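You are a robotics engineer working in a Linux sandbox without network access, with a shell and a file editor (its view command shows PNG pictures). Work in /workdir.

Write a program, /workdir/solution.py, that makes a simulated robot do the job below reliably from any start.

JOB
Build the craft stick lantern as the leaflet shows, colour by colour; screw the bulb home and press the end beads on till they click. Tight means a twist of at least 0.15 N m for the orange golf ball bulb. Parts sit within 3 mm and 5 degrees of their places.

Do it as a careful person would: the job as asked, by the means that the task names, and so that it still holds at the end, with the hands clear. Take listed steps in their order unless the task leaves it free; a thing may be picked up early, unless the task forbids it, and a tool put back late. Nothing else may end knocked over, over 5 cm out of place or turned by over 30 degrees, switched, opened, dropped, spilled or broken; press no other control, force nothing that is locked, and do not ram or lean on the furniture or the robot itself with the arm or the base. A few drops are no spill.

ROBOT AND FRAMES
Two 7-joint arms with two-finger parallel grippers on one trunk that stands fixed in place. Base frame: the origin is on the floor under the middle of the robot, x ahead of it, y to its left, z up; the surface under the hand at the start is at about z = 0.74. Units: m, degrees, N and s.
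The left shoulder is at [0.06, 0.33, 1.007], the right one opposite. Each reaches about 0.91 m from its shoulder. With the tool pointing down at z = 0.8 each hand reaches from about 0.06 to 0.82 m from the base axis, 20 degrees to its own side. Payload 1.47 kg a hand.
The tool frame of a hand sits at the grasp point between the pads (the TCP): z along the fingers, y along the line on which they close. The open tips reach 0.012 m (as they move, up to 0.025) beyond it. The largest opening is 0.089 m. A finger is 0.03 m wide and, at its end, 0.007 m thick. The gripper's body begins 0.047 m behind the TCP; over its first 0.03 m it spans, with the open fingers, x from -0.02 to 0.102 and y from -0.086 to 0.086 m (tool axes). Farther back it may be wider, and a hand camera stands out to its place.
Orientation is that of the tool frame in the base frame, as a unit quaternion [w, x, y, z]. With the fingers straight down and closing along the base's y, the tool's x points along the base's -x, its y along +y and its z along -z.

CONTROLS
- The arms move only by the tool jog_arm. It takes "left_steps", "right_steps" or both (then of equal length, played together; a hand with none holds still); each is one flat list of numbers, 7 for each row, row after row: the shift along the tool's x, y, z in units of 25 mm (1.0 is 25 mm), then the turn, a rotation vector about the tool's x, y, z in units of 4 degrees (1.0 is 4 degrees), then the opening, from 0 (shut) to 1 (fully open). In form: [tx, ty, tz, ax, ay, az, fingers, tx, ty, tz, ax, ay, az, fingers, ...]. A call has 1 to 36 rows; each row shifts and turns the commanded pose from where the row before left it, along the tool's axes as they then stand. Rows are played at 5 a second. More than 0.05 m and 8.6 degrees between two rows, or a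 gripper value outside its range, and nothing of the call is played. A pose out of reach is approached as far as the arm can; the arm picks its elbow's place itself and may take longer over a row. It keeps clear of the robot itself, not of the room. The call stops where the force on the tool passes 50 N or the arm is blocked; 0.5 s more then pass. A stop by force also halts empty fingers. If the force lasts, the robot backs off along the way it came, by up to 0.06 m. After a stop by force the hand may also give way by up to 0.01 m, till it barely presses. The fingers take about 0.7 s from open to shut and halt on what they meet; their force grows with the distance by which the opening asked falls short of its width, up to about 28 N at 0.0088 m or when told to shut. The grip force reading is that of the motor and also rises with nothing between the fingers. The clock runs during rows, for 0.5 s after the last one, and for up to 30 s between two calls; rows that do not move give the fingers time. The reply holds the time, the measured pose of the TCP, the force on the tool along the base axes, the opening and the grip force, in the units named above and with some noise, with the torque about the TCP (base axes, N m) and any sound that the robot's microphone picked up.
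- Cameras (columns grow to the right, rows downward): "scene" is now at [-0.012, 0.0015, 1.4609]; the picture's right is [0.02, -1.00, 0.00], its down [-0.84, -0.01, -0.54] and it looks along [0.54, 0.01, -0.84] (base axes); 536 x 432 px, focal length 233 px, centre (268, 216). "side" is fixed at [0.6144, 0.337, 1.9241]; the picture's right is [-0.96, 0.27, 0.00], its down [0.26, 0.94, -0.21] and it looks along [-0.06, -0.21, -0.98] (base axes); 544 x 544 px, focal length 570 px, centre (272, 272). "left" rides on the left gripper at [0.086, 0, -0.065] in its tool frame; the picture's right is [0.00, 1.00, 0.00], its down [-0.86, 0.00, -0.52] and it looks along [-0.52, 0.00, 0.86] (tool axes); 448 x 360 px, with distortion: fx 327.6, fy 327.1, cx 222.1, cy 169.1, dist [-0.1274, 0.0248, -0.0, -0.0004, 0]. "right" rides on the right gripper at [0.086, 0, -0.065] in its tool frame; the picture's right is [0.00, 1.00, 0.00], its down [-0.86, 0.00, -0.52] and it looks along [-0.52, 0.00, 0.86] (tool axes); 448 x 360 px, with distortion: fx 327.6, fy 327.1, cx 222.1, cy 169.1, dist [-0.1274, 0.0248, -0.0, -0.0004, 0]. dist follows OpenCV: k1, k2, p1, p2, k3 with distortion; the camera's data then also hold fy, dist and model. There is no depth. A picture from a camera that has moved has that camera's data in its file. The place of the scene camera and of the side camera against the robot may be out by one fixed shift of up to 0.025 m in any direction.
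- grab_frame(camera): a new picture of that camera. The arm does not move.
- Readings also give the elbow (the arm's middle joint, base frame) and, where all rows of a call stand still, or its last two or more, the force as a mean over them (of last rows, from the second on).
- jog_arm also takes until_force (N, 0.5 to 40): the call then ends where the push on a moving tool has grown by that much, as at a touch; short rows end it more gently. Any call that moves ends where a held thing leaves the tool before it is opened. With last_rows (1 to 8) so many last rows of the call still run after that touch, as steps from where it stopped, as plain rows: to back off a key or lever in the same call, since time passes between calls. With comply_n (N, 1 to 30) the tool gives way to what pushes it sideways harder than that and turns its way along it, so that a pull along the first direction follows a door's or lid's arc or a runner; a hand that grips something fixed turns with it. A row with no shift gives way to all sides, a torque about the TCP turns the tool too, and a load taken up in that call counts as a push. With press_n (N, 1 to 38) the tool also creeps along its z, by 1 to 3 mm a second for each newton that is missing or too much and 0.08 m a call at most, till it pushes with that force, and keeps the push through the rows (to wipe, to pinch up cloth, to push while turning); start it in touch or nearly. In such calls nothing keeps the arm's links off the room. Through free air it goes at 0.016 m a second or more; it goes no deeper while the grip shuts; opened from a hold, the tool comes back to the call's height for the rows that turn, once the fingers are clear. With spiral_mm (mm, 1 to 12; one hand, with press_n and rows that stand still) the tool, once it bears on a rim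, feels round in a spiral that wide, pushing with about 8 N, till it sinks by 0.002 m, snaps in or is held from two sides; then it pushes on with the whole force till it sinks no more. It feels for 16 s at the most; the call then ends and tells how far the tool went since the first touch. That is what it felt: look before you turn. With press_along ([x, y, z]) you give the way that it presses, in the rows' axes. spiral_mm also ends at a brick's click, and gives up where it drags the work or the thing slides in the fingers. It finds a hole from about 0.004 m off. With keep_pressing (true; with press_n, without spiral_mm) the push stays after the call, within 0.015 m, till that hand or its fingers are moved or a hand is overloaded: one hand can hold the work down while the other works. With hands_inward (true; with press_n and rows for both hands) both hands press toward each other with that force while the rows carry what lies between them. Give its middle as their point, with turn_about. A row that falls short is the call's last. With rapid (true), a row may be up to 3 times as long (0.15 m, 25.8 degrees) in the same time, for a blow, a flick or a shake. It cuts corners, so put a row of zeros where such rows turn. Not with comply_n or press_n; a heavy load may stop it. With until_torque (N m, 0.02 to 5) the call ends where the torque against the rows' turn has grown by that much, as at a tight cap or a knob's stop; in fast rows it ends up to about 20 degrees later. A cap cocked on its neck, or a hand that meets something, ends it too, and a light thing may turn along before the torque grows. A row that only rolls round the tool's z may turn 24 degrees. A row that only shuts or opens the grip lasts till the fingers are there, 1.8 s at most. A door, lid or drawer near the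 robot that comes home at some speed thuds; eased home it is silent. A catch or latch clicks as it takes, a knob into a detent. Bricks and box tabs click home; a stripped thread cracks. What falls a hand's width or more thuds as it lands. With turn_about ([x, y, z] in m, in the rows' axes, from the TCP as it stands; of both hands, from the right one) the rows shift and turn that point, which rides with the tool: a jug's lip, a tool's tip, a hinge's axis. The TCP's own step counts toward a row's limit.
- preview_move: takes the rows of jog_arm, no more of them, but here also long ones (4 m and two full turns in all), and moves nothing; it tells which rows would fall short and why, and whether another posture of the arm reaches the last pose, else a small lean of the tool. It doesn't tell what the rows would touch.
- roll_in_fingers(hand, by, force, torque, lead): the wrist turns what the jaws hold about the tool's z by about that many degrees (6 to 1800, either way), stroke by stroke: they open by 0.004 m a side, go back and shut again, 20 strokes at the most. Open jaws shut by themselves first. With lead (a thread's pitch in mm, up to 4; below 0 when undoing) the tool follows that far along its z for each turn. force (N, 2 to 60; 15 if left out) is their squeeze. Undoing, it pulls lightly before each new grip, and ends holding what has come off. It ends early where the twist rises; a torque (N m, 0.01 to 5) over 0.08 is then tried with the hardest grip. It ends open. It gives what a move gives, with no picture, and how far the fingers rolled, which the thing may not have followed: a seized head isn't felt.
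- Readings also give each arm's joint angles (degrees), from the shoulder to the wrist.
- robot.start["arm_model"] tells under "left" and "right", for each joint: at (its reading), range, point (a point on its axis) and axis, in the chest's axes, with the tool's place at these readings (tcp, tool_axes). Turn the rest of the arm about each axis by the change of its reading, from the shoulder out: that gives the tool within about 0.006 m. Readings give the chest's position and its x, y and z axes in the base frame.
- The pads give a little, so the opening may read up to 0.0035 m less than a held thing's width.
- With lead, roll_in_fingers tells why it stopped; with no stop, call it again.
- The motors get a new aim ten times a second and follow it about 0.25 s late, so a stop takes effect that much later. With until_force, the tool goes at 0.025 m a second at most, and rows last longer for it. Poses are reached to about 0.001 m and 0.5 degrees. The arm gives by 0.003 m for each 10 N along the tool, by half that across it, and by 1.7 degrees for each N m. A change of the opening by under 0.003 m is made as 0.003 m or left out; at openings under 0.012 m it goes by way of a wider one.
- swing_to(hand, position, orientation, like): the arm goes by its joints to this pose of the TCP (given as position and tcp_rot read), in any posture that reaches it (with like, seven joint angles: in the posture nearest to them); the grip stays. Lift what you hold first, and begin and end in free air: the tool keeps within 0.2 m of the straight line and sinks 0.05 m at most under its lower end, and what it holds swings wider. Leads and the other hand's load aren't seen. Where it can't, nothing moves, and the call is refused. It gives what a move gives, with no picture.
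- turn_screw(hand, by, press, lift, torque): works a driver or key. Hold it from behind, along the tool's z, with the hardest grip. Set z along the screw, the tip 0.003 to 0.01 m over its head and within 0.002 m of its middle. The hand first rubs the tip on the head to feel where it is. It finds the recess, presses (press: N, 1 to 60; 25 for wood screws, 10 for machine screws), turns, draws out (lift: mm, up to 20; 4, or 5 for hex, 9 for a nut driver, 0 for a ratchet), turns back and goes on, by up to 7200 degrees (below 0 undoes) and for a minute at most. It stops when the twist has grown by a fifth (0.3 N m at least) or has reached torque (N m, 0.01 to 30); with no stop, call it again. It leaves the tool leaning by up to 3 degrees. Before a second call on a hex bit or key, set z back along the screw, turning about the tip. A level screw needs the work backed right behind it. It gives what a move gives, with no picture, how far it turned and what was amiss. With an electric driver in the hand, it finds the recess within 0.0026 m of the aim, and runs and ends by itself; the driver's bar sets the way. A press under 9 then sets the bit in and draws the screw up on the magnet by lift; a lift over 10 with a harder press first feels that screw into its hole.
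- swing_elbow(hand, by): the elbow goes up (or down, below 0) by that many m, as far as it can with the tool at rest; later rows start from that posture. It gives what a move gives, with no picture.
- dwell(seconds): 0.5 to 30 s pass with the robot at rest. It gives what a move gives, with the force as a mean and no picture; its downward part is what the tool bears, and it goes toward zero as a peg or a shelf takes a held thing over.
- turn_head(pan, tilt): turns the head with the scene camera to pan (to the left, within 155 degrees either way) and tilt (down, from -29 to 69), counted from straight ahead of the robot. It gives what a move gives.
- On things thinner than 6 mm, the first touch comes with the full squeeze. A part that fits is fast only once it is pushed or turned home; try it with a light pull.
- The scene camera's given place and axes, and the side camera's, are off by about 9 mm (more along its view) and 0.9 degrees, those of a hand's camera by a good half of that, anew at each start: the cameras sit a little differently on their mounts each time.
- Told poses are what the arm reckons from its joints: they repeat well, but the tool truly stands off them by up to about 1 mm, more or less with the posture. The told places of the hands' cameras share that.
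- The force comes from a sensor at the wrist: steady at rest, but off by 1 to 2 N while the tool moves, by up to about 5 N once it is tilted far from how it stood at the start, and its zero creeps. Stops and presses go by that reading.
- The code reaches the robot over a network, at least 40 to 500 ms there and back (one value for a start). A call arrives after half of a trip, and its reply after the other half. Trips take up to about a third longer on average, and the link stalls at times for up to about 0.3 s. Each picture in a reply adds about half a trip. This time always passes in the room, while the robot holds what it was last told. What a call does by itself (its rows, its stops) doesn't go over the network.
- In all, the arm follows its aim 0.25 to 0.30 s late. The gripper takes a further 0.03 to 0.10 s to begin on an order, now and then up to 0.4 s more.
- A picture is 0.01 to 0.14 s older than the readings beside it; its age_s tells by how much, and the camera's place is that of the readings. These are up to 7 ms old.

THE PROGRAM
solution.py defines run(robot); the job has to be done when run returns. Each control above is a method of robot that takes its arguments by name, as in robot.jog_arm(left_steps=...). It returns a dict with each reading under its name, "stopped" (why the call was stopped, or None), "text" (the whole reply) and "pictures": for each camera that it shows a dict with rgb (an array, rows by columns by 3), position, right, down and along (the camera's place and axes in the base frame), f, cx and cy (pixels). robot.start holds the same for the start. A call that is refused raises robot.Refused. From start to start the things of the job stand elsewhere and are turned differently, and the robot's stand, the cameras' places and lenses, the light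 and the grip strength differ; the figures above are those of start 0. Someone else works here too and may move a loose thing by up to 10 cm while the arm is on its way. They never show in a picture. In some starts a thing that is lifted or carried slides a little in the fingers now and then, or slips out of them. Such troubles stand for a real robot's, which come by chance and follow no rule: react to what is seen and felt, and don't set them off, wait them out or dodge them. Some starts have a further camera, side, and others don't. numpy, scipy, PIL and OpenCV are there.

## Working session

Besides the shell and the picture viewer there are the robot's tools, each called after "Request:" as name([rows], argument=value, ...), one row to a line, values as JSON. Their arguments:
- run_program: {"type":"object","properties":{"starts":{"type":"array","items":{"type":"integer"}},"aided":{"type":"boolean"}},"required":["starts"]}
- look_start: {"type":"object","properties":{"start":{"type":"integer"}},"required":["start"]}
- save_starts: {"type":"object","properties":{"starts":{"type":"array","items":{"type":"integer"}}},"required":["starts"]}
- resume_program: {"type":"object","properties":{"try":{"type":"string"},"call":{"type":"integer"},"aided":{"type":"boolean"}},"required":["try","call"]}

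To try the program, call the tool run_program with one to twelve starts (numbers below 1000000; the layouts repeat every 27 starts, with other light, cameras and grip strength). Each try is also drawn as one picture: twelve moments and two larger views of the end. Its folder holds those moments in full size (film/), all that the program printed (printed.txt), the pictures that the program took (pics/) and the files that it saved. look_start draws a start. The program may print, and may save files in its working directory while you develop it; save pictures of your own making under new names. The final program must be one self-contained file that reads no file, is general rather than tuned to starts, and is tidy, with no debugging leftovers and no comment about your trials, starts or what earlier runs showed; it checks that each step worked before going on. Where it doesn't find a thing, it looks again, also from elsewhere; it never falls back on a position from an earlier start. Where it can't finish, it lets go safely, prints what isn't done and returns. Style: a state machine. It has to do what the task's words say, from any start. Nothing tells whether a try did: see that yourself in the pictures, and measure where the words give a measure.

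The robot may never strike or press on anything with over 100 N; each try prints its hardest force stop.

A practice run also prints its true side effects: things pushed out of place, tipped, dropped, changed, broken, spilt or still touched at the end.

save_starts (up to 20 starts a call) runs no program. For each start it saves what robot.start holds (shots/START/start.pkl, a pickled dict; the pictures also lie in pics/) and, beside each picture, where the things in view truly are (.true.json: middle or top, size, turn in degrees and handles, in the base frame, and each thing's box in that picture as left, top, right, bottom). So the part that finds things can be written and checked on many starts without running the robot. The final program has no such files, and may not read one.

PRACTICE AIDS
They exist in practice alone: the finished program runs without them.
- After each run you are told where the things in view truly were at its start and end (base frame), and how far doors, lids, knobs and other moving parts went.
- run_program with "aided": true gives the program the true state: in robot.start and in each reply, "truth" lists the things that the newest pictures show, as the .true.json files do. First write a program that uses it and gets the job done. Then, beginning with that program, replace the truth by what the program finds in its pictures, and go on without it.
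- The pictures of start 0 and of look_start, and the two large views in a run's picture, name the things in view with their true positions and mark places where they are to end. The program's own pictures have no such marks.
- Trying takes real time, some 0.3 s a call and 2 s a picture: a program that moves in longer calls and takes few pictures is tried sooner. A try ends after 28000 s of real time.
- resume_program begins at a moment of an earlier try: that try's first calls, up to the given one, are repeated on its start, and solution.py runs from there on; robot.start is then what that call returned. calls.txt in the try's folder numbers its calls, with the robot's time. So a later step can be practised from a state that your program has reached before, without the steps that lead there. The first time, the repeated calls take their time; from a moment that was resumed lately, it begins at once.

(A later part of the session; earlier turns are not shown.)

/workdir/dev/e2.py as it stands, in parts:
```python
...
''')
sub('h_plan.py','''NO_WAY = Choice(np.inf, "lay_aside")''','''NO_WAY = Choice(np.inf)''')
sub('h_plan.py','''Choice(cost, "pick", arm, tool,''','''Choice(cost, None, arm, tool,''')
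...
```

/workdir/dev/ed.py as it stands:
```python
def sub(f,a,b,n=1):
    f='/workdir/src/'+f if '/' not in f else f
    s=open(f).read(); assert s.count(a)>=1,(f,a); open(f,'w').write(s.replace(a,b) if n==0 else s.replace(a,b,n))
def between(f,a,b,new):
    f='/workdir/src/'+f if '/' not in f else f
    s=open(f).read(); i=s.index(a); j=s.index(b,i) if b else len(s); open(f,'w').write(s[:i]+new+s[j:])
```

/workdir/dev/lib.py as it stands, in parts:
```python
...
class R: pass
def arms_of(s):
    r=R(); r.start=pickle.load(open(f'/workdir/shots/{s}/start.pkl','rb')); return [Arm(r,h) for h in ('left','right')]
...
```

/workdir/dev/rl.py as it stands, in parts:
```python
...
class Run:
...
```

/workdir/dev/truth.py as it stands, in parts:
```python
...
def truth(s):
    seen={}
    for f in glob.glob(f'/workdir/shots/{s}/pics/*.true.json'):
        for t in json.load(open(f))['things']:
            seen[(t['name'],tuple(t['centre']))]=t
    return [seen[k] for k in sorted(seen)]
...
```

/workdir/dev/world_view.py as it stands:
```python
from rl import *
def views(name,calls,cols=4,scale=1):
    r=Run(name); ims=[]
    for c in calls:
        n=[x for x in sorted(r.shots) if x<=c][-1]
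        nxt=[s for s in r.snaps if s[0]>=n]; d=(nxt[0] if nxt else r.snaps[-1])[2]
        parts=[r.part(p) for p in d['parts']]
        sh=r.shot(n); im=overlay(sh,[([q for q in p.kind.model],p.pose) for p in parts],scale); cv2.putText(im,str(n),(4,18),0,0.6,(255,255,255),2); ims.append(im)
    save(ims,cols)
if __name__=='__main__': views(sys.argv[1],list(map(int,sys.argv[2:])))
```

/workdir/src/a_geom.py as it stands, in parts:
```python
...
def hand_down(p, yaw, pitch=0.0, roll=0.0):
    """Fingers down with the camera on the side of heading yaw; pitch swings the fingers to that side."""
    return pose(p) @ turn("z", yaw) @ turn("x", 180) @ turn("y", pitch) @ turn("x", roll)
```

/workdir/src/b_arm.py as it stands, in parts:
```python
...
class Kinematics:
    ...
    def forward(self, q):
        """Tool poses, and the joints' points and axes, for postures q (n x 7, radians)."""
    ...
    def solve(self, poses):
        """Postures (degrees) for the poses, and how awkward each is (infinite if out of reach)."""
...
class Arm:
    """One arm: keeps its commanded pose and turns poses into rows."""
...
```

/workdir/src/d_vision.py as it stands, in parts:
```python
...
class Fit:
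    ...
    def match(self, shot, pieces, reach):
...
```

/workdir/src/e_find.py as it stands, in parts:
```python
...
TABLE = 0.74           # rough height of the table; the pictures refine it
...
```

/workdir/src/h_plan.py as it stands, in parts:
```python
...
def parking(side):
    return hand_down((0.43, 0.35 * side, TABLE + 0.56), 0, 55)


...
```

```bash
cd /workdir/dev; grep -E ' l p\[' ../runs/022_start7/trace.txt | sed -E 's/ F\[.*J\[/ J[/; s/jog_a //' | cut -c1-150 | head -70
```

```text
1 swing  t=2.4 l p[0.4751, 0.2435, 1.1624] z[ 0.43 -0.16 -0.89] J[ 18 -30  -7 123   0  60 -78]
2 swing  t=4.7 l p[0.43, 0.3508, 1.3002] z[ 0.82  0.   -0.57] J[ -3 -51  -1 129   3  47  -4]
37 swing  t=56.3 l p[0.5388, 0.1651, 1.1096] z[ 0.51 -0.   -0.86] J[ 21 -16   2 121 -15  47  30]
38 left_=1 t=58.1 l p[0.5387, 0.1641, 1.1101] z[ 0.51 -0.   -0.86] J[ 21 -16   2 121 -15  47  31]
40 swing  t=62.2 l p[0.5617, 0.1639, 0.9733] z[ 0.71 -0.   -0.71] J[  6  -6  10 138 -66  11  77]
41 left_=1 t=63.0 l p[0.5619, 0.1639, 0.9734] z[ 0.71 -0.   -0.71] J[  6  -6  10 138 -65  11  77]
43 swing  t=67.3 l p[0.5986, 0.233, 0.9419] z[ 0. -0. -1.] J[  8  16   2 101  -1  63 101]
44 left_=1 t=68.1 l p[0.5985, 0.2333, 0.9419] z[ 0. -0. -1.] J[  8  16   3 101  -1  63 100]
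46 swing  t=72.4 l p[0.6035, 0.1656, 0.9422] z[-0. -0. -1.] J[15 20  2 95 -1 65 17]
47 swing  t=74.8 l p[0.5988, 0.095, 0.9419] z[ 0.  0. -1.] J[ 24  24   0  90   0  67 -66]
48 left_=1 t=75.7 l p[0.5986, 0.0952, 0.9421] z[ 0.  0. -1.] J[ 24  24   0  90   0  67 -66]
50 swing  t=100.9 l p[0.6537, 0.0523, 0.8956] z[ 0.   -0.19 -0.98] J[ 19  37   4  78   9  61 -72]
51 left_=1 t=101.7 l p[0.6534, 0.0526, 0.8956] z[ 0.   -0.19 -0.98] J[ 19  37   4  79   9  61 -72]
53 swing  t=104.9 l p[0.5325, 0.096, 0.912] z[-0.25 -0.13 -0.96] J[  20   22    1   96   12   73 -101]
54 left_=1 t=105.7 l p[0.5328, 0.0959, 0.9112] z[-0.26 -0.12 -0.96] J[  20   22    1   96   12   74 -100]
56 swing  t=109.0 l p[0.573, 0.1952, 0.8765] z[-0.18 -0.7  -0.69] J[ -8  27   7 103  44  72 -66]
57 left_=1 t=109.9 l p[0.5732, 0.1952, 0.8767] z[-0.18 -0.7  -0.69] J[ -8  27   6 103  44  72 -67]
59 swing  t=113.5 l p[0.5136, 0.122, 0.8261] z[-0.02 -0.11 -0.99] J[ 20  16   3 122   8  40 -82]
60 left_=1 t=114.9 l p[0.514, 0.122, 0.826] z[-0.02 -0.11 -0.99] J[ 20  16   3 122   8  41 -82]
61 left_=1 t=115.7 l p[0.5141, 0.122, 0.8261] z[-0.02 -0.11 -0.99] J[ 20  16   3 122   8  41 -82]
63 left_=1 t=116.8 l p[0.5137, 0.1219, 0.8142] z[-0.02 -0.11 -0.99] J[ 20  17   3 123   8  39 -82]
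64 left_=8 until=4 t=119.0 l p[0.5139, 0.1217, 0.7767] z[-0.02 -0.11 -0.99] J[ 20  22   4 123   9  33 -83]
65 left_=1 t=119.8 l p[0.5138, 0.1217, 0.7766] z[-0.02 -0.11 -0.99] J[ 20  22   4 123   9  33 -83]
67 left_=1 t=121.1 l p[0.5139, 0.1217, 0.7767] z[-0.02 -0.11 -0.99] J[ 20  22   4 123   9  33 -83]
68 left_=5 t=122.7 l p[0.5137, 0.1219, 0.8265] z[-0.02 -0.11 -0.99] J[ 19  16   4 122   8  41 -82]
69 left_=1 t=123.6 l p[0.5139, 0.1217, 0.8264] z[-0.02 -0.11 -0.99] J[ 19  16   4 122   8  41 -82]
71 swing  t=127.3 l p[0.6186, 0.1163, 0.818] z[ 0.38 -0.17 -0.91] J[ 15  25   6 121  -2   9  -6]
72 swing  t=129.6 l p[0.6758, 0.0935, 0.8421] z[ 0.67 -0.34 -0.67] J[ 10  34   9 120 -10 -22  68]
73 left_=1 t=130.8 l p[0.6756, 0.0931, 0.8418] z[ 0.67 -0.34 -0.66] J[  9  34  10 120 -11 -22  68]
74 left_=1 t=131.7 l p[0.6757, 0.093, 0.8419] z[ 0.67 -0.34 -0.66] J[  9  34  10 120 -11 -22  68]
76 swing  t=135.3 l p[0.699, 0.0544, 0.9123] z[ 0.52  0.   -0.85] J[ 31  30  -7  96 -22  27  43]
77 left_=1 t=136.1 l p[0.6988, 0.0542, 0.9115] z[ 0.52  0.   -0.85] J[ 31  30  -7  96 -22  27  43]
79 swing  t=139.1 l p[0.7188, 0.124, 0.8965] z[ 0.26 -0.21 -0.94] J[14 35  2 86 10 42 75]
80 left_=1 t=139.9 l p[0.7187, 0.1238, 0.8964] z[ 0.26 -0.21 -0.94] J[14 35  2 86 10 42 75]
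82 swing  t=144.0 l p[0.7049, -0.0254, 0.8883] z[ 0.45  0.35 -0.82] J[ 42  56  -8  54 -30  65  10]
83 left_=1 t=144.8 l p[0.7047, -0.0254, 0.8882] z[ 0.45  0.35 -0.82] J[ 42  55  -8  54 -30  65  10]
85 swing  t=150.9 l p[0.6502, 0.2104, 1.1815] z[ 0.54  0.06 -0.84] J[ 23   2  -8  92 -13  56   2]
86 swing  t=154.9 l p[0.4299, 0.3503, 1.3001] z[ 0.82 -0.   -0.57] J[ -81  -34   27   96 -123  -76  133]
140 left_=1 t=246.8 l p[0.43, 0.3499, 1.2997] z[ 0.82  0.   -0.57] J[ -81  -35   27   96 -123  -76  133]
141 left_=4 t=249.7 l p[0.3889, 0.3493, 1.3281] z[ 0.82  0.   -0.57] J[ -80  -35   21   92 -124  -83  134]
142 left_=3 t=251.0 l p[0.4307, 0.35, 1.2993] z[ 0.82  0.   -0.57] J[ -80  -34   27   96 -123  -76  134]
150 left_=4 t=263.3 l p[0.389, 0.35, 1.3283] z[ 0.82  0.   -0.57] J[ -79  -35   21   92 -124  -83  134]
151 left_=3 t=264.6 l p[0.4302, 0.3502, 1.2991] z[ 0.82  0.   -0.57] J[ -80  -34   27   96 -123  -76  134]
157 left_=4 t=271.8 l p[0.3893, 0.35, 1.3279] z[ 0.82  0.   -0.57] J[ -79  -35   21   92 -124  -83  134]
158 left_=3 t=273.0 l p[0.4305, 0.3501, 1.2995] z[ 0.82  0.   -0.57] J[ -80  -34   27   96 -124  -76  134]
165 left_=4 t=283.2 l p[0.389, 0.35, 1.3278] z[ 0.82  0.   -0.57] J[ -79  -35   21   92 -124  -83  135]
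166 left_=3 t=284.6 l p[0.4301, 0.3498, 1.2989] z[ 0.82  0.   -0.57] J[ -79  -34   27   96 -124  -76  134]
172 left_=4 t=291.9 l p[0.3895, 0.35, 1.3284] z[ 0.82  0.   -0.57] J[ -78  -34   21   92 -125  -83  135]
173 left_=3 t=293.2 l p[0.431, 0.3502, 1.2993] z[ 0.82  0.   -0.57] J[ -81  -34   27   96 -123  -76  134]
179 left_=4 t=300.3 l p[0.389, 0.3498, 1.3281] z[ 0.82  0.01 -0.57] J[ -80  -35   21   92 -124  -83  134]
180 left_=3 t=301.6 l p[0.431, 0.3501, 1.2988] z[ 0.82  0.   -0.57] J[ -80  -34   27   96 -123  -76  134]
186 left_=4 t=308.8 l p[0.3893, 0.3497, 1.3277] z[ 0.82  0.   -0.57] J[ -79  -35   21   92 -124  -83  134]
187 left_=3 t=310.1 l p[0.4305, 0.3504, 1.2993] z[ 0.82  0.   -0.57] J[ -80  -34   27   96 -123  -76  134]
193 left_=4 t=317.3 l p[0.3896, 0.3493, 1.3284] z[ 0.82  0.   -0.57] J[ -79  -35   21   92 -124  -83  135]
194 left_=3 t=318.6 l p[0.4309, 0.35, 1.299] z[ 0.82  0.   -0.57] J[ -80  -34   27   96 -124  -76  134]
200 left_=4 t=327.0 l p[0.3892, 0.3489, 1.3278] z[ 0.82  0.   -0.57] J[ -78  -35   21   92 -124  -83  135]
201 left_=3 t=328.2 l p[0.4308, 0.3494, 1.2987] z[ 0.82  0.   -0.57] J[ -81  -35   27   96 -123  -76  133]
209 left_=4 t=341.7 l p[0.3894, 0.3497, 1.328] z[ 0.82  0.   -0.57] J[ -80  -35   21   92 -124  -83  134]
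210 left_=3 t=342.9 l p[0.4307, 0.3499, 1.2987] z[ 0.82  0.   -0.57] J[ -80  -34   27   96 -123  -76  134]
216 left_=4 t=351.0 l p[0.3899, 0.349, 1.3277] z[ 0.82  0.   -0.57] J[ -79  -35   21   92 -124  -83  134]
217 left_=3 t=352.2 l p[0.4313, 0.3502, 1.2991] z[ 0.82  0.   -0.57] J[ -80  -34   27   96 -123  -76  134]
```

```bash
cd /workdir/dev; cat > t41.py <<'E'
import re,glob,numpy as np
for f in sorted(glob.glob('/workdir/runs/02*/trace.txt')):
    last={}; n=0; out=[]
    for l in open(f):
        m=re.match(r'(\d+) (\w+).* ([lr]) p\[(.*?)\] z\[(.*?)\].* J\[(.*?)\]',l)
        if not m: continue
        J=np.array(m[6].split(),int); h=m[3]
        if m[2]=='swing':
            n+=1
            if h in last and (np.abs(J-last[h]).max()>108 or abs(J[2])>35): out.append(f'   {m[1]} {h} p[{m[4]}] z[{m[5]}] {last[h]} -> {J}')
        last[h]=J
    print(f.split('/')[-2],n,len(out)); print('\n'.join(out[:4]))
E
python t41.py | grep -v '^$' | cut -c1-190
```

```text
020_start0 57 1
   60 l p[0.4303, 0.35, 1.2999] z[ 0.82 -0.01 -0.57] [ 32   4 -10 100  -3  25 -19] -> [ -75  -33   25   96 -126  -74  136]
020_start12 138 2
   204 l p[0.4295, 0.3501, 1.2999] z[ 0.82 -0.   -0.58] [ 39  -2   4 106  12  47 -23] -> [ -81  -34   27   96 -123  -77  133]
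   540 l p[0.4297, 0.3494, 1.2997] z[ 0.82  0.   -0.57] [ 23   6   0  88   2  41 -43] -> [ -77  -33   26   96 -125  -75  135]
020_start14 171 6
   62 l p[0.4299, 0.3503, 1.2993] z[ 0.82  0.   -0.57] [20  3 -3 91 10 46 18] -> [ -66  -30   23   94 -133  -70  140]
   155 l p[0.5014, -0.1208, 0.8226] z[ 0.03 -0.06 -1.  ] [  12   10   -4   65 -171  -16  176] -> [44 37  1 90  1 49 -1]
   408 l p[0.4301, 0.3502, 1.2996] z[ 0.82  0.   -0.57] [  8   0   4  99  22  43 -14] -> [ -65  -30   23   94 -133  -70  140]
   440 l p[0.687, 0.3824, 1.3528] z[ 1.    0.   -0.03] [ -65  -30   23   94 -133  -70  140] -> [ -76    8   75   77 -176  -13 -171]
020_start19 114 10
   4 r p[0.4297, -0.3497, 1.2998] z[ 0.82 -0.   -0.57] [-12 -22  -9 115   2  59  68] -> [ -78  -34   26   96 -124  -75  134]
   23 r p[0.6175, -0.2173, 1.1353] z[ 0.94 -0.   -0.34] [ 0 40 -1 65  1 76 89] -> [-52 -24  57 139 -16 -16  35]
   60 l p[0.4298, 0.35, 1.3001] z[ 0.82  0.   -0.58] [ 26   4  -5  97  -2  28 -24] -> [ -65  -30   23   94 -134  -70  141]
   81 l p[0.6175, 0.2466, 1.4715] z[ 0.99 -0.06  0.15] [ -65  -30   23   94 -134  -70  141] -> [ -61  -16   45   84 -103  -19  130]
020_start2 175 7
   205 l p[0.4295, 0.3505, 1.2999] z[ 0.82  0.   -0.57] [ 43  -5   2 109 -10  46  20] -> [ -66  -30   23   95 -133  -70  140]
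   229 l p[0.6927, 0.4032, 1.3321] z[ 0.98  0.15 -0.09] [ -66  -30   23   95 -133  -70  140] -> [  35    6  -45   76 -176  -15 -126]
   230 l p[0.5901, 0.2552, 0.8284] z[-0.07  0.18 -0.98] [  35    6  -45   76 -176  -15 -126] -> [ 14  26  -3 105 -10  55 110]
   435 r p[0.4297, -0.3496, 1.3] z[ 0.82  0.   -0.57] [19  0  0 95 15 51  2] -> [ -78  -33   26   96 -125  -75  135]
020_start23 162 2
   4 r p[0.4298, -0.3501, 1.2997] z[ 0.82 -0.   -0.57] [-32  -5  46 111 -19  65 -75] -> [ -78  -34   26   96 -124  -75  134]
   941 r p[0.43, -0.3498, 1.2993] z[ 0.82  0.   -0.57] [ 23   1   2 119   0  60 -95] -> [ -66  -30   23   94 -132  -70  140]
020_start26 146 6
   4 r p[0.43, -0.3504, 1.2996] z[ 0.82  0.   -0.57] [-20 -22  -2 115   2  60  68] -> [ -67  -30   23   95 -132  -70  140]
   23 r p[0.6179, -0.2306, 1.1354] z[ 0.94 -0.   -0.34] [  0  14  -2 103   0  63  87] -> [-49 -22  55 140 -10 -17  27]
   59 l p[0.4298, 0.3496, 1.2999] z[ 0.82 -0.   -0.57] [18  3  5 95 17 37  0] -> [ -66  -30   23   95 -132  -70  140]
   113 l p[0.7266, 0.1639, 1.3958] z[ 0.98 -0.22  0.02] [ -66  -30   23   95 -132  -70  140] -> [ 49  28 -74  60 -95 -30 107]
020_start3 154 19
   145 r p[0.43, -0.3503, 1.2994] z[ 0.82  0.   -0.57] [-15  -1 -10 134  29  68 -56] -> [ -66  -30   23   95 -133  -70  140]
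   260 l p[0.4296, 0.35, 1.2999] z[ 0.82  0.   -0.58] [ 25   1  -1  96   0  38 -41] -> [ -80  -34   27   96 -124  -76  134]
   261 r p[0.6978, -0.4834, 1.3601] z[ 0.96 -0.27 -0.06] [ -66  -30   23   95 -133  -70  140] -> [-16  10  13  69 139 -19 -93]
   262 r p[0.6434, -0.3341, 0.8258] z[-0.08 -0.   -1.  ] [-16  10  13  69 139 -19 -93] -> [ 0 34  0 93  0 58 90]
020_start5 122 8
   4 r p[0.4301, -0.3498, 1.2999] z[ 0.82 -0.   -0.57] [-18 -22  -3 115   1  59  69] -> [ -74  -32   25   95 -127  -73  137]
   23 r p[0.6176, -0.2068, 1.1362] z[ 0.94  0.   -0.34] [ -3   4   9 115  12  50 -45] -> [-54 -26  58 138 -23 -15  43]
   53 l p[0.4302, 0.3495, 1.3001] z[ 0.82 -0.   -0.57] [ 11   4 -11 114 -12  52  52] -> [ -81  -34   27   96 -123  -77  134]
   278 r p[0.4298, -0.3502, 1.2997] z[ 0.82  0.   -0.57] [ 20   0   5 103  17  32   0] -> [ -74  -32   25   95 -128  -73  137]
020_start6 99 5
   4 r p[0.4301, -0.3501, 1.3002] z[ 0.82  0.   -0.57] [-19 -22  -3 115   2  59  68] -> [ -80  -34   27   96 -123  -76  134]
   23 r p[0.6178, -0.245, 1.1359] z[ 0.94  0.   -0.34] [ -3   6   5 111  12  53 -50] -> [-39 -18  48 140   9 -17   6]
   61 l p[0.4301, 0.3506, 1.2994] z[ 0.82  0.   -0.57] [ 26   3  -2  92   1  40 -42] -> [ -73  -32   25   96 -128  -72  137]
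   453 l p[0.4304, 0.3494, 1.3006] z[ 0.82  0.   -0.57] [ 33   1 -12  98 -11  39 -14] -> [ -78  -34   27   96 -124  -75  135]
020_start7 98 5
   226 l p[0.4297, 0.3503, 1.2996] z[ 0.82 -0.   -0.57] [ 10 -23  -5 126   8  49  46] -> [ -80  -34   27   96 -123  -76  133]
   337 r p[0.4298, -0.3499, 1.2999] z[ 0.82 -0.   -0.57] [ 39   0 -12  96 -15  50  20] -> [ -65  -30   23   94 -134  -70  141]
   340 l p[0.5845, 0.3141, 1.3693] z[ 1.    0.04 -0.  ] [ -80  -34   27   96 -123  -76  133] -> [ -17  -19   22   99  150  -12 -126]
   341 l p[0.5224, 0.2346, 1.0002] z[ 0.45  0.26 -0.86] [ -17  -19   22   99  150  -12 -126] -> [ 13 -14   6 134 -32  43  70]
020_start8 164 4
   132 l p[0.4297, 0.3499, 1.3002] z[ 0.82  0.   -0.57] [ 36   2   6 102  -8  46  16] -> [ -70  -31   24   95 -130  -72  138]
   345 r p[0.4295, -0.3503, 1.3008] z[ 0.82 -0.   -0.57] [17  3 -1 90 15 54  1] -> [ -66  -30   23   94 -133  -70  140]
   623 r p[0.7487, -0.3941, 1.4322] z[ 0.99 -0.12  0.09] [ -66  -30   23   94 -133  -70  140] -> [ 20  36 -82  42 -91 -36 160]
   624 r p[0.7475, -0.0739, 0.8577] z[ 0.18 -0.   -0.98] [ 20  36 -82  42 -91 -36 160] -> [22 55 -1 55 -4 60 25]
021_start0 60 5
   60 l p[0.43, 0.3499, 1.2999] z[ 0.82  0.   -0.57] [ 31   4  -9 100  -4  25 -18] -> [ -74  -33   26   96 -127  -73  136]
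   161 r p[0.4304, -0.3506, 1.2999] z[ 0.82 -0.   -0.57] [  6 -24  -7 127   9  58  52] -> [ -80  -34   27   96 -123  -76  133]
   163 l p[0.4193, -0.1927, 0.8225] z[ 0.05 -0.02 -1.  ] [  22    9  -20   69 -136  -16  166] -> [56 39  0 87 -2 52 44]
   182 r p[0.4753, 0.0463, 1.1196] z[ 0.45  0.26 -0.85] [  -8  -17    8   89 -120  -11  128] -> [ 36  -6   8 111  -9  46  19]
021_start11 43 1
   22 r p[0.6177, -0.2614, 1.1359] z[ 0.94  0.   -0.34] [-2 25 -3 88  1 67 84] -> [-31 -16  40 140  14 -18  -1]
021_start25 37 1
   109 r p[0.4301, -0.3499, 1.3001] z[ 0.82  0.   -0.58] [ 24   3  17 136 -44  71  79] -> [ -66  -30   23   94 -134  -70  141]
021_start5 47 5
   4 r p[0.4302, -0.35, 1.2998] z[ 0.82  0.   -0.57] [-19 -22  -2 115   2  59  68] -> [ -73  -32   25   95 -128  -73  136]
   23 r p[0.6178, -0.2067, 1.136] z[ 0.94 -0.   -0.34] [  1   4   6 115  11  50 -45] -> [-55 -26  58 137 -27 -16  46]
   53 l p[0.43, 0.3498, 1.3001] z[ 0.82  0.   -0.57] [ 10   4 -10 114 -13  51  52] -> [ -81  -35   27   96 -122  -77  133]
   93 l p[0.506, 0.1022, 1.2961] z[ 0.64 -0.77  0.04] [ -81  -35   27   96 -122  -77  133] -> [-77 -28  60 120 -60 -78  82]
021_start7 39 0
022_start10 107 7
   4 r p[0.4302, -0.3499, 1.2995] z[ 0.82 -0.   -0.57] [ -6 -21 -17 110   3  64  66] -> [ -76  -33   26   96 -126  -74  135]
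   23 r p[0.6178, -0.2415, 1.1361] z[ 0.94  0.   -0.34] [ -1  18  -2 100   1  62  86] -> [-42 -19  50 140   3 -17  13]
   63 r p[0.4293, -0.3498, 1.3003] z[ 0.82 -0.   -0.57] [ 23   1  -4  98  -8  38 -19] -> [ -76  -33   26   95 -126  -74  136]
   214 l p[0.4304, 0.3505, 1.3] z[ 0.82  0.   -0.57] [16  4  1 91  9 46 18] -> [ -66  -30   23   95 -133  -70  140]
022_start13 110 0
022_start5 179 14
   4 r p[0.43, -0.3499, 1.2994] z[ 0.82  0.   -0.57] [-19 -22  -2 115   2  59  69] -> [ -73  -32   25   95 -128  -73  137]
   23 r p[0.6175, -0.2063, 1.1362] z[ 0.94  0.   -0.34] [ -2   4   9 115  11  50 -45] -> [-52 -25  59 138 -14 -15  35]
   131 r p[0.4298, -0.3504, 1.2997] z[ 0.82  0.   -0.57] [ 20  -7   0 137  10  56  79] -> [ -72  -32   25   95 -128  -72  137]
   163 l p[0.4297, 0.35, 1.2999] z[ 0.82 -0.   -0.57] [ 29   0  -8  99 -11  38 -14] -> [ -65  -30   23   94 -133  -70  141]
022_start7 63 2
   86 l p[0.4299, 0.3503, 1.3001] z[ 0.82 -0.   -0.57] [ 23   2  -8  92 -13  56   2] -> [ -81  -34   27   96 -123  -76  133]
   229 r p[0.4306, -0.3503, 1.2999] z[ 0.82 -0.   -0.57] [-14 -26  -3 137   1  41 -62] -> [ -66  -30   23   94 -133  -70  141]
```

```bash
cd /workdir/dev; cat > t42.py <<'E'
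from rl import *
import re
rows=[]
for f in sorted(glob.glob('/workdir/runs/02*/trace.txt')):
    r=Run(f.split('/')[-2]); x=R(); x.start=r.start; arms={'l':Arm(x,'left'),'r':Arm(x,'right')}
    L=[re.match(r'(\d+) (\w+).* ([lr]) p\[(.*?)\] z\[(.*?)\].* J\[(.*?)\]',l) for l in open(f)]; L=[m for m in L if m]
    last={}
    for m,nx in zip(L,L[1:]+[None]):
        J=np.array(m[6].split(),float); h=m[3]
        if m[2]=='swing' and not (nx and nx[2]=='swing' and nx[3]==h) and h in last:
            T=arms[h].kin.forward(np.radians(J[None]))[0]; q,c=arms[h].kin.solve(T)
            rows.append((r.name,m[1],h,T[0,:3,3],q[0],J,last[h]))
        last[h]=J
print(r.start['arm_model']['left']['range'])
park=[x for x in rows if x[3][2]>1.29 and abs(x[3][0]-0.43)<0.01]
print('park',len(park),sum(np.abs(x[4]-x[5]).max()>25 for x in park))
oth=[x for x in rows if not (x[3][2]>1.29 and abs(x[3][0]-0.43)<0.01)]
bad=[x for x in oth if np.abs(x[4]-x[5]).max()>20]
print('other',len(oth),len(bad))
for x in bad[:40]: print(x[0],x[1],x[2],x[3].round(2),x[4].round().astype(int),x[5].astype(int))
A=np.array([x[5] for x in oth if np.abs(x[4]-x[5]).max()<20]); print(A.min(0),A.max(0))
print('park ok from'); 
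for x in [x for x in park if np.abs(x[4]-x[5]).max()<25][:10]: print(x[2],x[6].astype(int),x[5].astype(int))
E
python t42.py
```

```text
[[-175.0, 175.0], [-116.0, 118.0], [-175.0, 175.0], [-3.0, 181.0], [-175.0, 175.0], [-95.0, 178.0], [-175.0, 175.0]]
park 163 48
other 1656 1
020_start5 331 l [0.49 0.04 0.97] [ 36   2   0 117  -6  52  34] [ 14   2  22 117  -7  52  35]
[ -55.  -28.  -27.   31. -104.  -77. -162.] [ 80.  71.  59. 151.  97. 136. 154.]
park ok from
r [  9 -26   2 122   2  58 -80] [ -2 -51  -1 129   3  47  -4]
l [-12 -34 -14 125  -2  61  64] [ -2 -51  -1 129   2  47  -4]
r [33 26 -2 87 -9 25 13] [ -2 -51  -2 129   3  47  -5]
r [ 20   9  33  96 -42  76  57] [ -2 -51  -1 129   3  47  -5]
l [ 21 -33  -3 122   0  64 -73] [ -2 -51  -2 129   3  47  -5]
r [ 17  12   0 107  16  20 -21] [ -3 -51  -1 129   4  47  -5]
l [27 42  1 70  2 33 31] [ -2 -51  -1 129   3  47  -5]
r [ 74  38  -1  81 -24  72  92] [ -2 -51  -2 129   2  47  -5]
r [-27 -33   8 120   4  65  70] [ -2 -51  -2 129   3  47  -5]
l [-18 -34 -10 125  -1  61  62] [ -2 -51  -1 129   3  47  -5]
```

View /workdir/start0/pics/000_side.png

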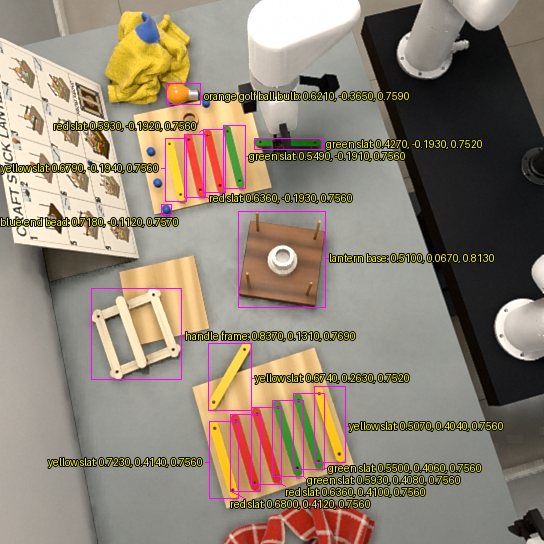

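```bash
cd /workdir/dev; cat > t43.py <<'E'
from rl import *
l,r=arms_of(0)
for q in ([0,-28,0,112,0,45,0],[0,-28,0,100,0,45,0],[0,-28,0,95,0,70,0],[0,-30,0,100,0,85,0],[0,-25,0,90,0,90,0],[-3,-51,-1,129,3,47,-4]):
    T,P,_=l.kin.forward(np.radians([q])); print(q,T[0,:3,3].round(3),T[0,:3,2].round(2),T[0,:3,0].round(2),'elbow',P[0,3].round(2),'wrist',P[0,5].round(2))
for p,yaw,pitch in (((0.43,0.35,1.3),0,55),((0.42,0.36,1.2),0,10),((0.42,0.36,1.22),0,15),((0.45,0.36,1.24),0,25),((0.42,0.38,1.24),5,15)):
    print(p,pitch,l.kin.solve([hand_down(p,yaw,pitch)]))
for s in range(27):
    t=truth(s); b=[x for x in t if 'base' in x['name']] if isinstance(t,list) else t['lantern base']
    print(s,b if not isinstance(b,list) else b[0],end='\n') if s<1 else None
E
python t43.py; cat truth.py
```

```text
[0, -28, 0, 112, 0, 45, 0] [0.541 0.33  1.307] [ 0.78  0.   -0.63] [0.63 0.   0.78] elbow [-0.03  0.33  1.29] wrist [0.3  0.33 1.4 ]
[0, -28, 0, 100, 0, 45, 0] [0.525 0.33  1.426] [ 0.89  0.   -0.45] [0.45 0.   0.89] elbow [-0.03  0.33  1.29] wrist [0.27 0.33 1.47]
[0, -28, 0, 95, 0, 70, 0] [0.478 0.33  1.367] [ 0.68  0.   -0.73] [0.73 0.   0.68] elbow [-0.03  0.33  1.29] wrist [0.25 0.33 1.5 ]
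[0, -30, 0, 100, 0, 85, 0] [0.427 0.33  1.286] [ 0.42  0.   -0.91] [0.91 0.   0.42] elbow [-0.04  0.33  1.29] wrist [0.25 0.33 1.48]
[0, -25, 0, 90, 0, 90, 0] [0.434 0.33  1.318] [ 0.42  0.   -0.91] [0.91 0.   0.42] elbow [-0.02  0.33  1.29] wrist [0.26 0.33 1.51]
[-3, -51, -1, 129, 3, 47, -4] [0.429 0.351 1.3  ] [ 0.82  0.01 -0.57] [0.57 0.01 0.82] elbow [-0.13  0.32  1.23] wrist [0.18 0.34 1.38]
(0.43, 0.35, 1.3) 55 (array([[ -2.329 , -50.8342,  -1.3388, 128.9125,   2.7608,  47.0206,  -4.5728]]), array([0.0021]))
(0.42, 0.36, 1.2) 10 (array([[ -5.1194, -25.7428,  -0.146 , 105.7122,   0.8478,  90.0692,  -5.2054]]), array([0.0001]))
(0.42, 0.36, 1.22) 15 (array([[ -5.2707, -28.4989,  -0.268 , 106.1345,   1.3025,  87.4293,  -5.4348]]), array([0.0003]))
(0.45, 0.36, 1.24) 25 (array([[ -4.932 , -30.1074,  -0.519 , 108.5272,   2.0972,  76.6866,  -5.4955]]), array([0.0007]))
(0.42, 0.38, 1.24) 15 (array([[ -8.2066, -26.3992,  -0.1565, 100.9864,   0.8003,  90.4347,  -3.2686]]), array([0.0001]))
0 {'name': 'lantern base', 'centre': [0.51, 0.067, 0.813], 'size': [0.16, 0.16, 0.145], 'yaw': -24.0, 'tilt': 0, 'foot_top_z': [0.74, 0.885]}
import json,glob
def truth(s):
    seen={}
    for f in glob.glob(f'/workdir/shots/{s}/pics/*.true.json'):
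        for t in json.load(open(f))['things']:
            seen[(t['name'],tuple(t['centre']))]=t
    return [seen[k] for k in sorted(seen)]
if __name__=='__main__':
  for s in range(27):
    T=truth(s)
    from collections import Counter
    print(s,dict(Counter(t['name'][:8] for t in T)))
    for t in T:
        if 'slat' not in t['name'] and 'bead' not in t['name']: print('    ',t['name'][:12],t['centre'],t['yaw'],t['tilt'],t['foot_top_z'],{k:v for k,v in t.items() if k not in('name','centre','yaw','tilt','foot_top_z','size','box')} or '')
```

```bash
cd /workdir/dev; python - <<'E'
from ed import *
sub('h_plan.py','hand_down((0.43, 0.35 * side, TABLE + 0.56), 0, 55)','hand_down((0.44, 0.35 * side, TABLE + 0.56), 0, 25)')
E
grep -E '^(==|!!|  part|  pickplan)' ../runs/022_start5/trace.txt | awk '/call 2[2-9][0-9]|call [34][0-9][0-9]/{p=1} /call 41[0-9]/{p=0} p' | cut -c1-140 | head -90
```

```text
== choose yellow slat call 221 t 357.7 tries 1.5
== inspect yellow slat call 221 t 357.7 tries 1.5
  part [ 565.6 -262.6  756.8] ypr [90.4 -0.1 89.4] axis [1.   0.01 0.01]
== pick yellow slat call 232 t 376.2 tries 1.5
  pickplan [ 0.58  -0.263  0.757] 34.3 right False [ 0.27  0.   -0.96]
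!! pick the fingers meet something beside the yellow slat
== recover yellow slat call 239 t 388.3 tries 2.5
== search yellow slat call 243 t 392.0 tries 2.5
== choose yellow slat call 255 t 412.4 tries 2.5
== inspect yellow slat call 255 t 412.4 tries 2.5
  part [ 566.7 -262.6  755.5] ypr [90.4  0.1 82. ] axis [0.99 0.01 0.14]
== pick yellow slat call 264 t 424.7 tries 2.5
  pickplan [ 0.581 -0.263  0.757] inf None None False
== clear_away yellow slat call 264 t 424.7 tries 2.5
  pickplan [ 0.555 -0.239  0.761] inf None None False
  pickplan [ 0.6   -0.238  0.759] inf None None False
  pickplan [ 0.581 -0.263  0.757] inf None None False
!! clear_away there is no way to take the yellow slat
== recover yellow slat call 264 t 424.7 tries 6.5
== search yellow slat call 266 t 427.7 tries 6.5
== choose yellow slat call 278 t 446.9 tries 6.5
== inspect yellow slat call 278 t 446.9 tries 6.5
  part [ 562.7 -261.1  752.9] ypr [90.5  0.2 97. ] axis [ 0.99  0.01 -0.12]
== choose yellow slat call 284 t 456.6 tries 7.0
== inspect yellow slat call 284 t 456.6 tries 7.0
  part [657.  228.2 744.9] ypr [135.8  -3.9   0. ] axis [ 0.05 -0.05  1.  ]
== pick yellow slat call 290 t 466.8 tries 7.0
  pickplan [0.658 0.228 0.759] 1.7 left True [ 0.08 -0.07 -0.99]
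== route yellow slat call 305 t 491.2 tries 7.0
== mount yellow slat call 305 t 491.2 tries 7.0
== recover yellow slat call 308 t 498.1 tries 0
== search yellow slat call 310 t 499.0 tries 0
== choose yellow slat call 322 t 513.8 tries 0
== inspect yellow slat call 322 t 513.8 tries 0
  part [581.9 293.1 757.2] ypr [122.1  -7.4   0.1] axis [ 0.07 -0.11  0.99]
== pick yellow slat call 328 t 522.0 tries 0
  pickplan [0.583 0.292 0.771] 1.1 left True [-0.07  0.11 -0.99]
!! pick the yellow slat is not where it was
== recover yellow slat call 333 t 529.3 tries 1
== search yellow slat call 337 t 532.6 tries 1
== choose yellow slat call 340 t 536.7 tries 1
== inspect yellow slat call 340 t 536.7 tries 1
  part [627.6 317.5 744.7] ypr [109.2   0.4  -0. ] axis [-0.    0.01  1.  ]
== choose yellow slat call 343 t 541.0 tries 1.5
== inspect yellow slat call 343 t 541.0 tries 1.5
!! inspect the pictures of the yellow slat do not agree
== recover yellow slat call 353 t 555.6 tries 2.5
== search yellow slat call 355 t 557.9 tries 2.5
== choose yellow slat call 358 t 562.4 tries 2.5
== inspect yellow slat call 358 t 562.4 tries 2.5
!! inspect the pictures of the yellow slat do not agree
== recover yellow slat call 364 t 571.5 tries 3.5
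== search yellow slat call 366 t 573.6 tries 3.5
== choose yellow slat call 378 t 593.2 tries 3.5
== inspect yellow slat call 378 t 593.2 tries 3.5
!! inspect the pictures of the yellow slat do not agree
== recover yellow slat call 387 t 608.4 tries 4.5
== search yellow slat call 389 t 611.0 tries 4.5
== choose yellow slat call 401 t 628.1 tries 4.5
== inspect yellow slat call 401 t 628.1 tries 4.5
  part [628.4 309.  762.8] ypr [ 109.2   -0.5 -180. ] axis [-0.    0.01 -1.  ]
== route yellow slat call 422 t 663.4 tries 4.5
== hand_over yellow slat call 422 t 663.4 tries 4.5
== route yellow slat call 444 t 693.9 tries 4.5
== mount yellow slat call 444 t 693.9 tries 4.5
== recover yellow slat call 449 t 704.0 tries 0
== search yellow slat call 451 t 704.9 tries 0
== choose yellow slat call 454 t 708.9 tries 0
== inspect yellow slat call 454 t 708.9 tries 0
  part [ 694.  -262.2  742. ] ypr [89.2 -5.3  0. ] axis [-0.   -0.09  1.  ]
== pick yellow slat call 460 t 719.4 tries 0
  pickplan [ 0.694 -0.263  0.756] 5.3 right True [-0.   -0.25 -0.97]
== route yellow slat call 472 t 733.7 tries 0
== mount yellow slat call 472 t 733.7 tries 0
== recover yellow slat call 475 t 740.5 tries 0
== search yellow slat call 477 t 741.4 tries 0
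== choose yellow slat call 489 t 757.7 tries 0
== inspect yellow slat call 489 t 757.7 tries 0
  part [ 566.8 -266.1  753.7] ypr [90.4 -0.5 91.8] axis [ 1.    0.01 -0.03]
== choose yellow slat call 495 t 765.6 tries 0.5
== inspect yellow slat call 495 t 765.6 tries 0.5
  part [361.5 330.6 755.6] ypr [ 61.9  -0.5 180. ] axis [ 0.    0.01 -1.  ]
== pick yellow slat call 509 t 792.6 tries 0.5
  pickplan [0.362 0.331 0.742] 9.3 right False [ 0.13  0.24 -0.96]
== route yellow slat call 523 t 823.3 tries 0.5
== hand_over yellow slat call 523 t 823.3 tries 0.5
== route yellow slat call 548 t 857.6 tries 0.5
== mount yellow slat call 548 t 857.6 tries 0.5
== recover yellow slat call 553 t 869.4 tries 0
== search yellow slat call 555 t 870.3 tries 0
```

```bash
cd /workdir/dev; python world_view.py 022_start13 310 316 330 400 420 459 2>&1 | tail -1; cat ed.py
```

```text
def sub(f,a,b,n=1):
    f='/workdir/src/'+f if '/' not in f else f
    s=open(f).read(); assert s.count(a)>=1,(f,a); open(f,'w').write(s.replace(a,b) if n==0 else s.replace(a,b,n))
def between(f,a,b,new):
    f='/workdir/src/'+f if '/' not in f else f
    s=open(f).read(); i=s.index(a); j=s.index(b,i) if b else len(s); open(f,'w').write(s[:i]+new+s[j:])
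```

View /workdir/dev/v.png

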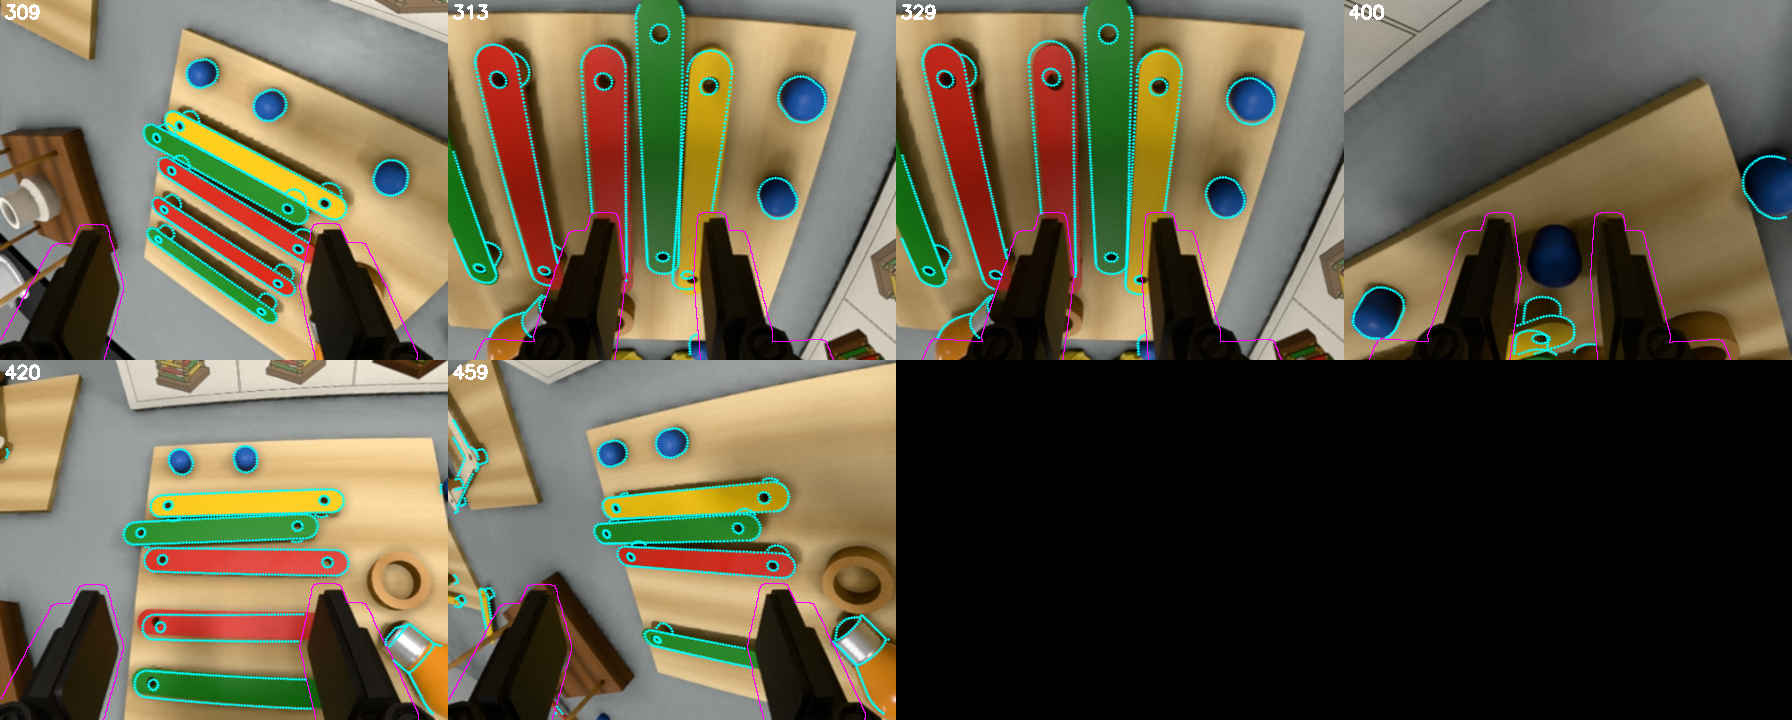

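```bash
cd /workdir/dev; python world_view.py 022_start5 228 232 239 264 325 328 333 343 346 350 353 401 2>&1 | tail -1
```

```text
(no output)
```

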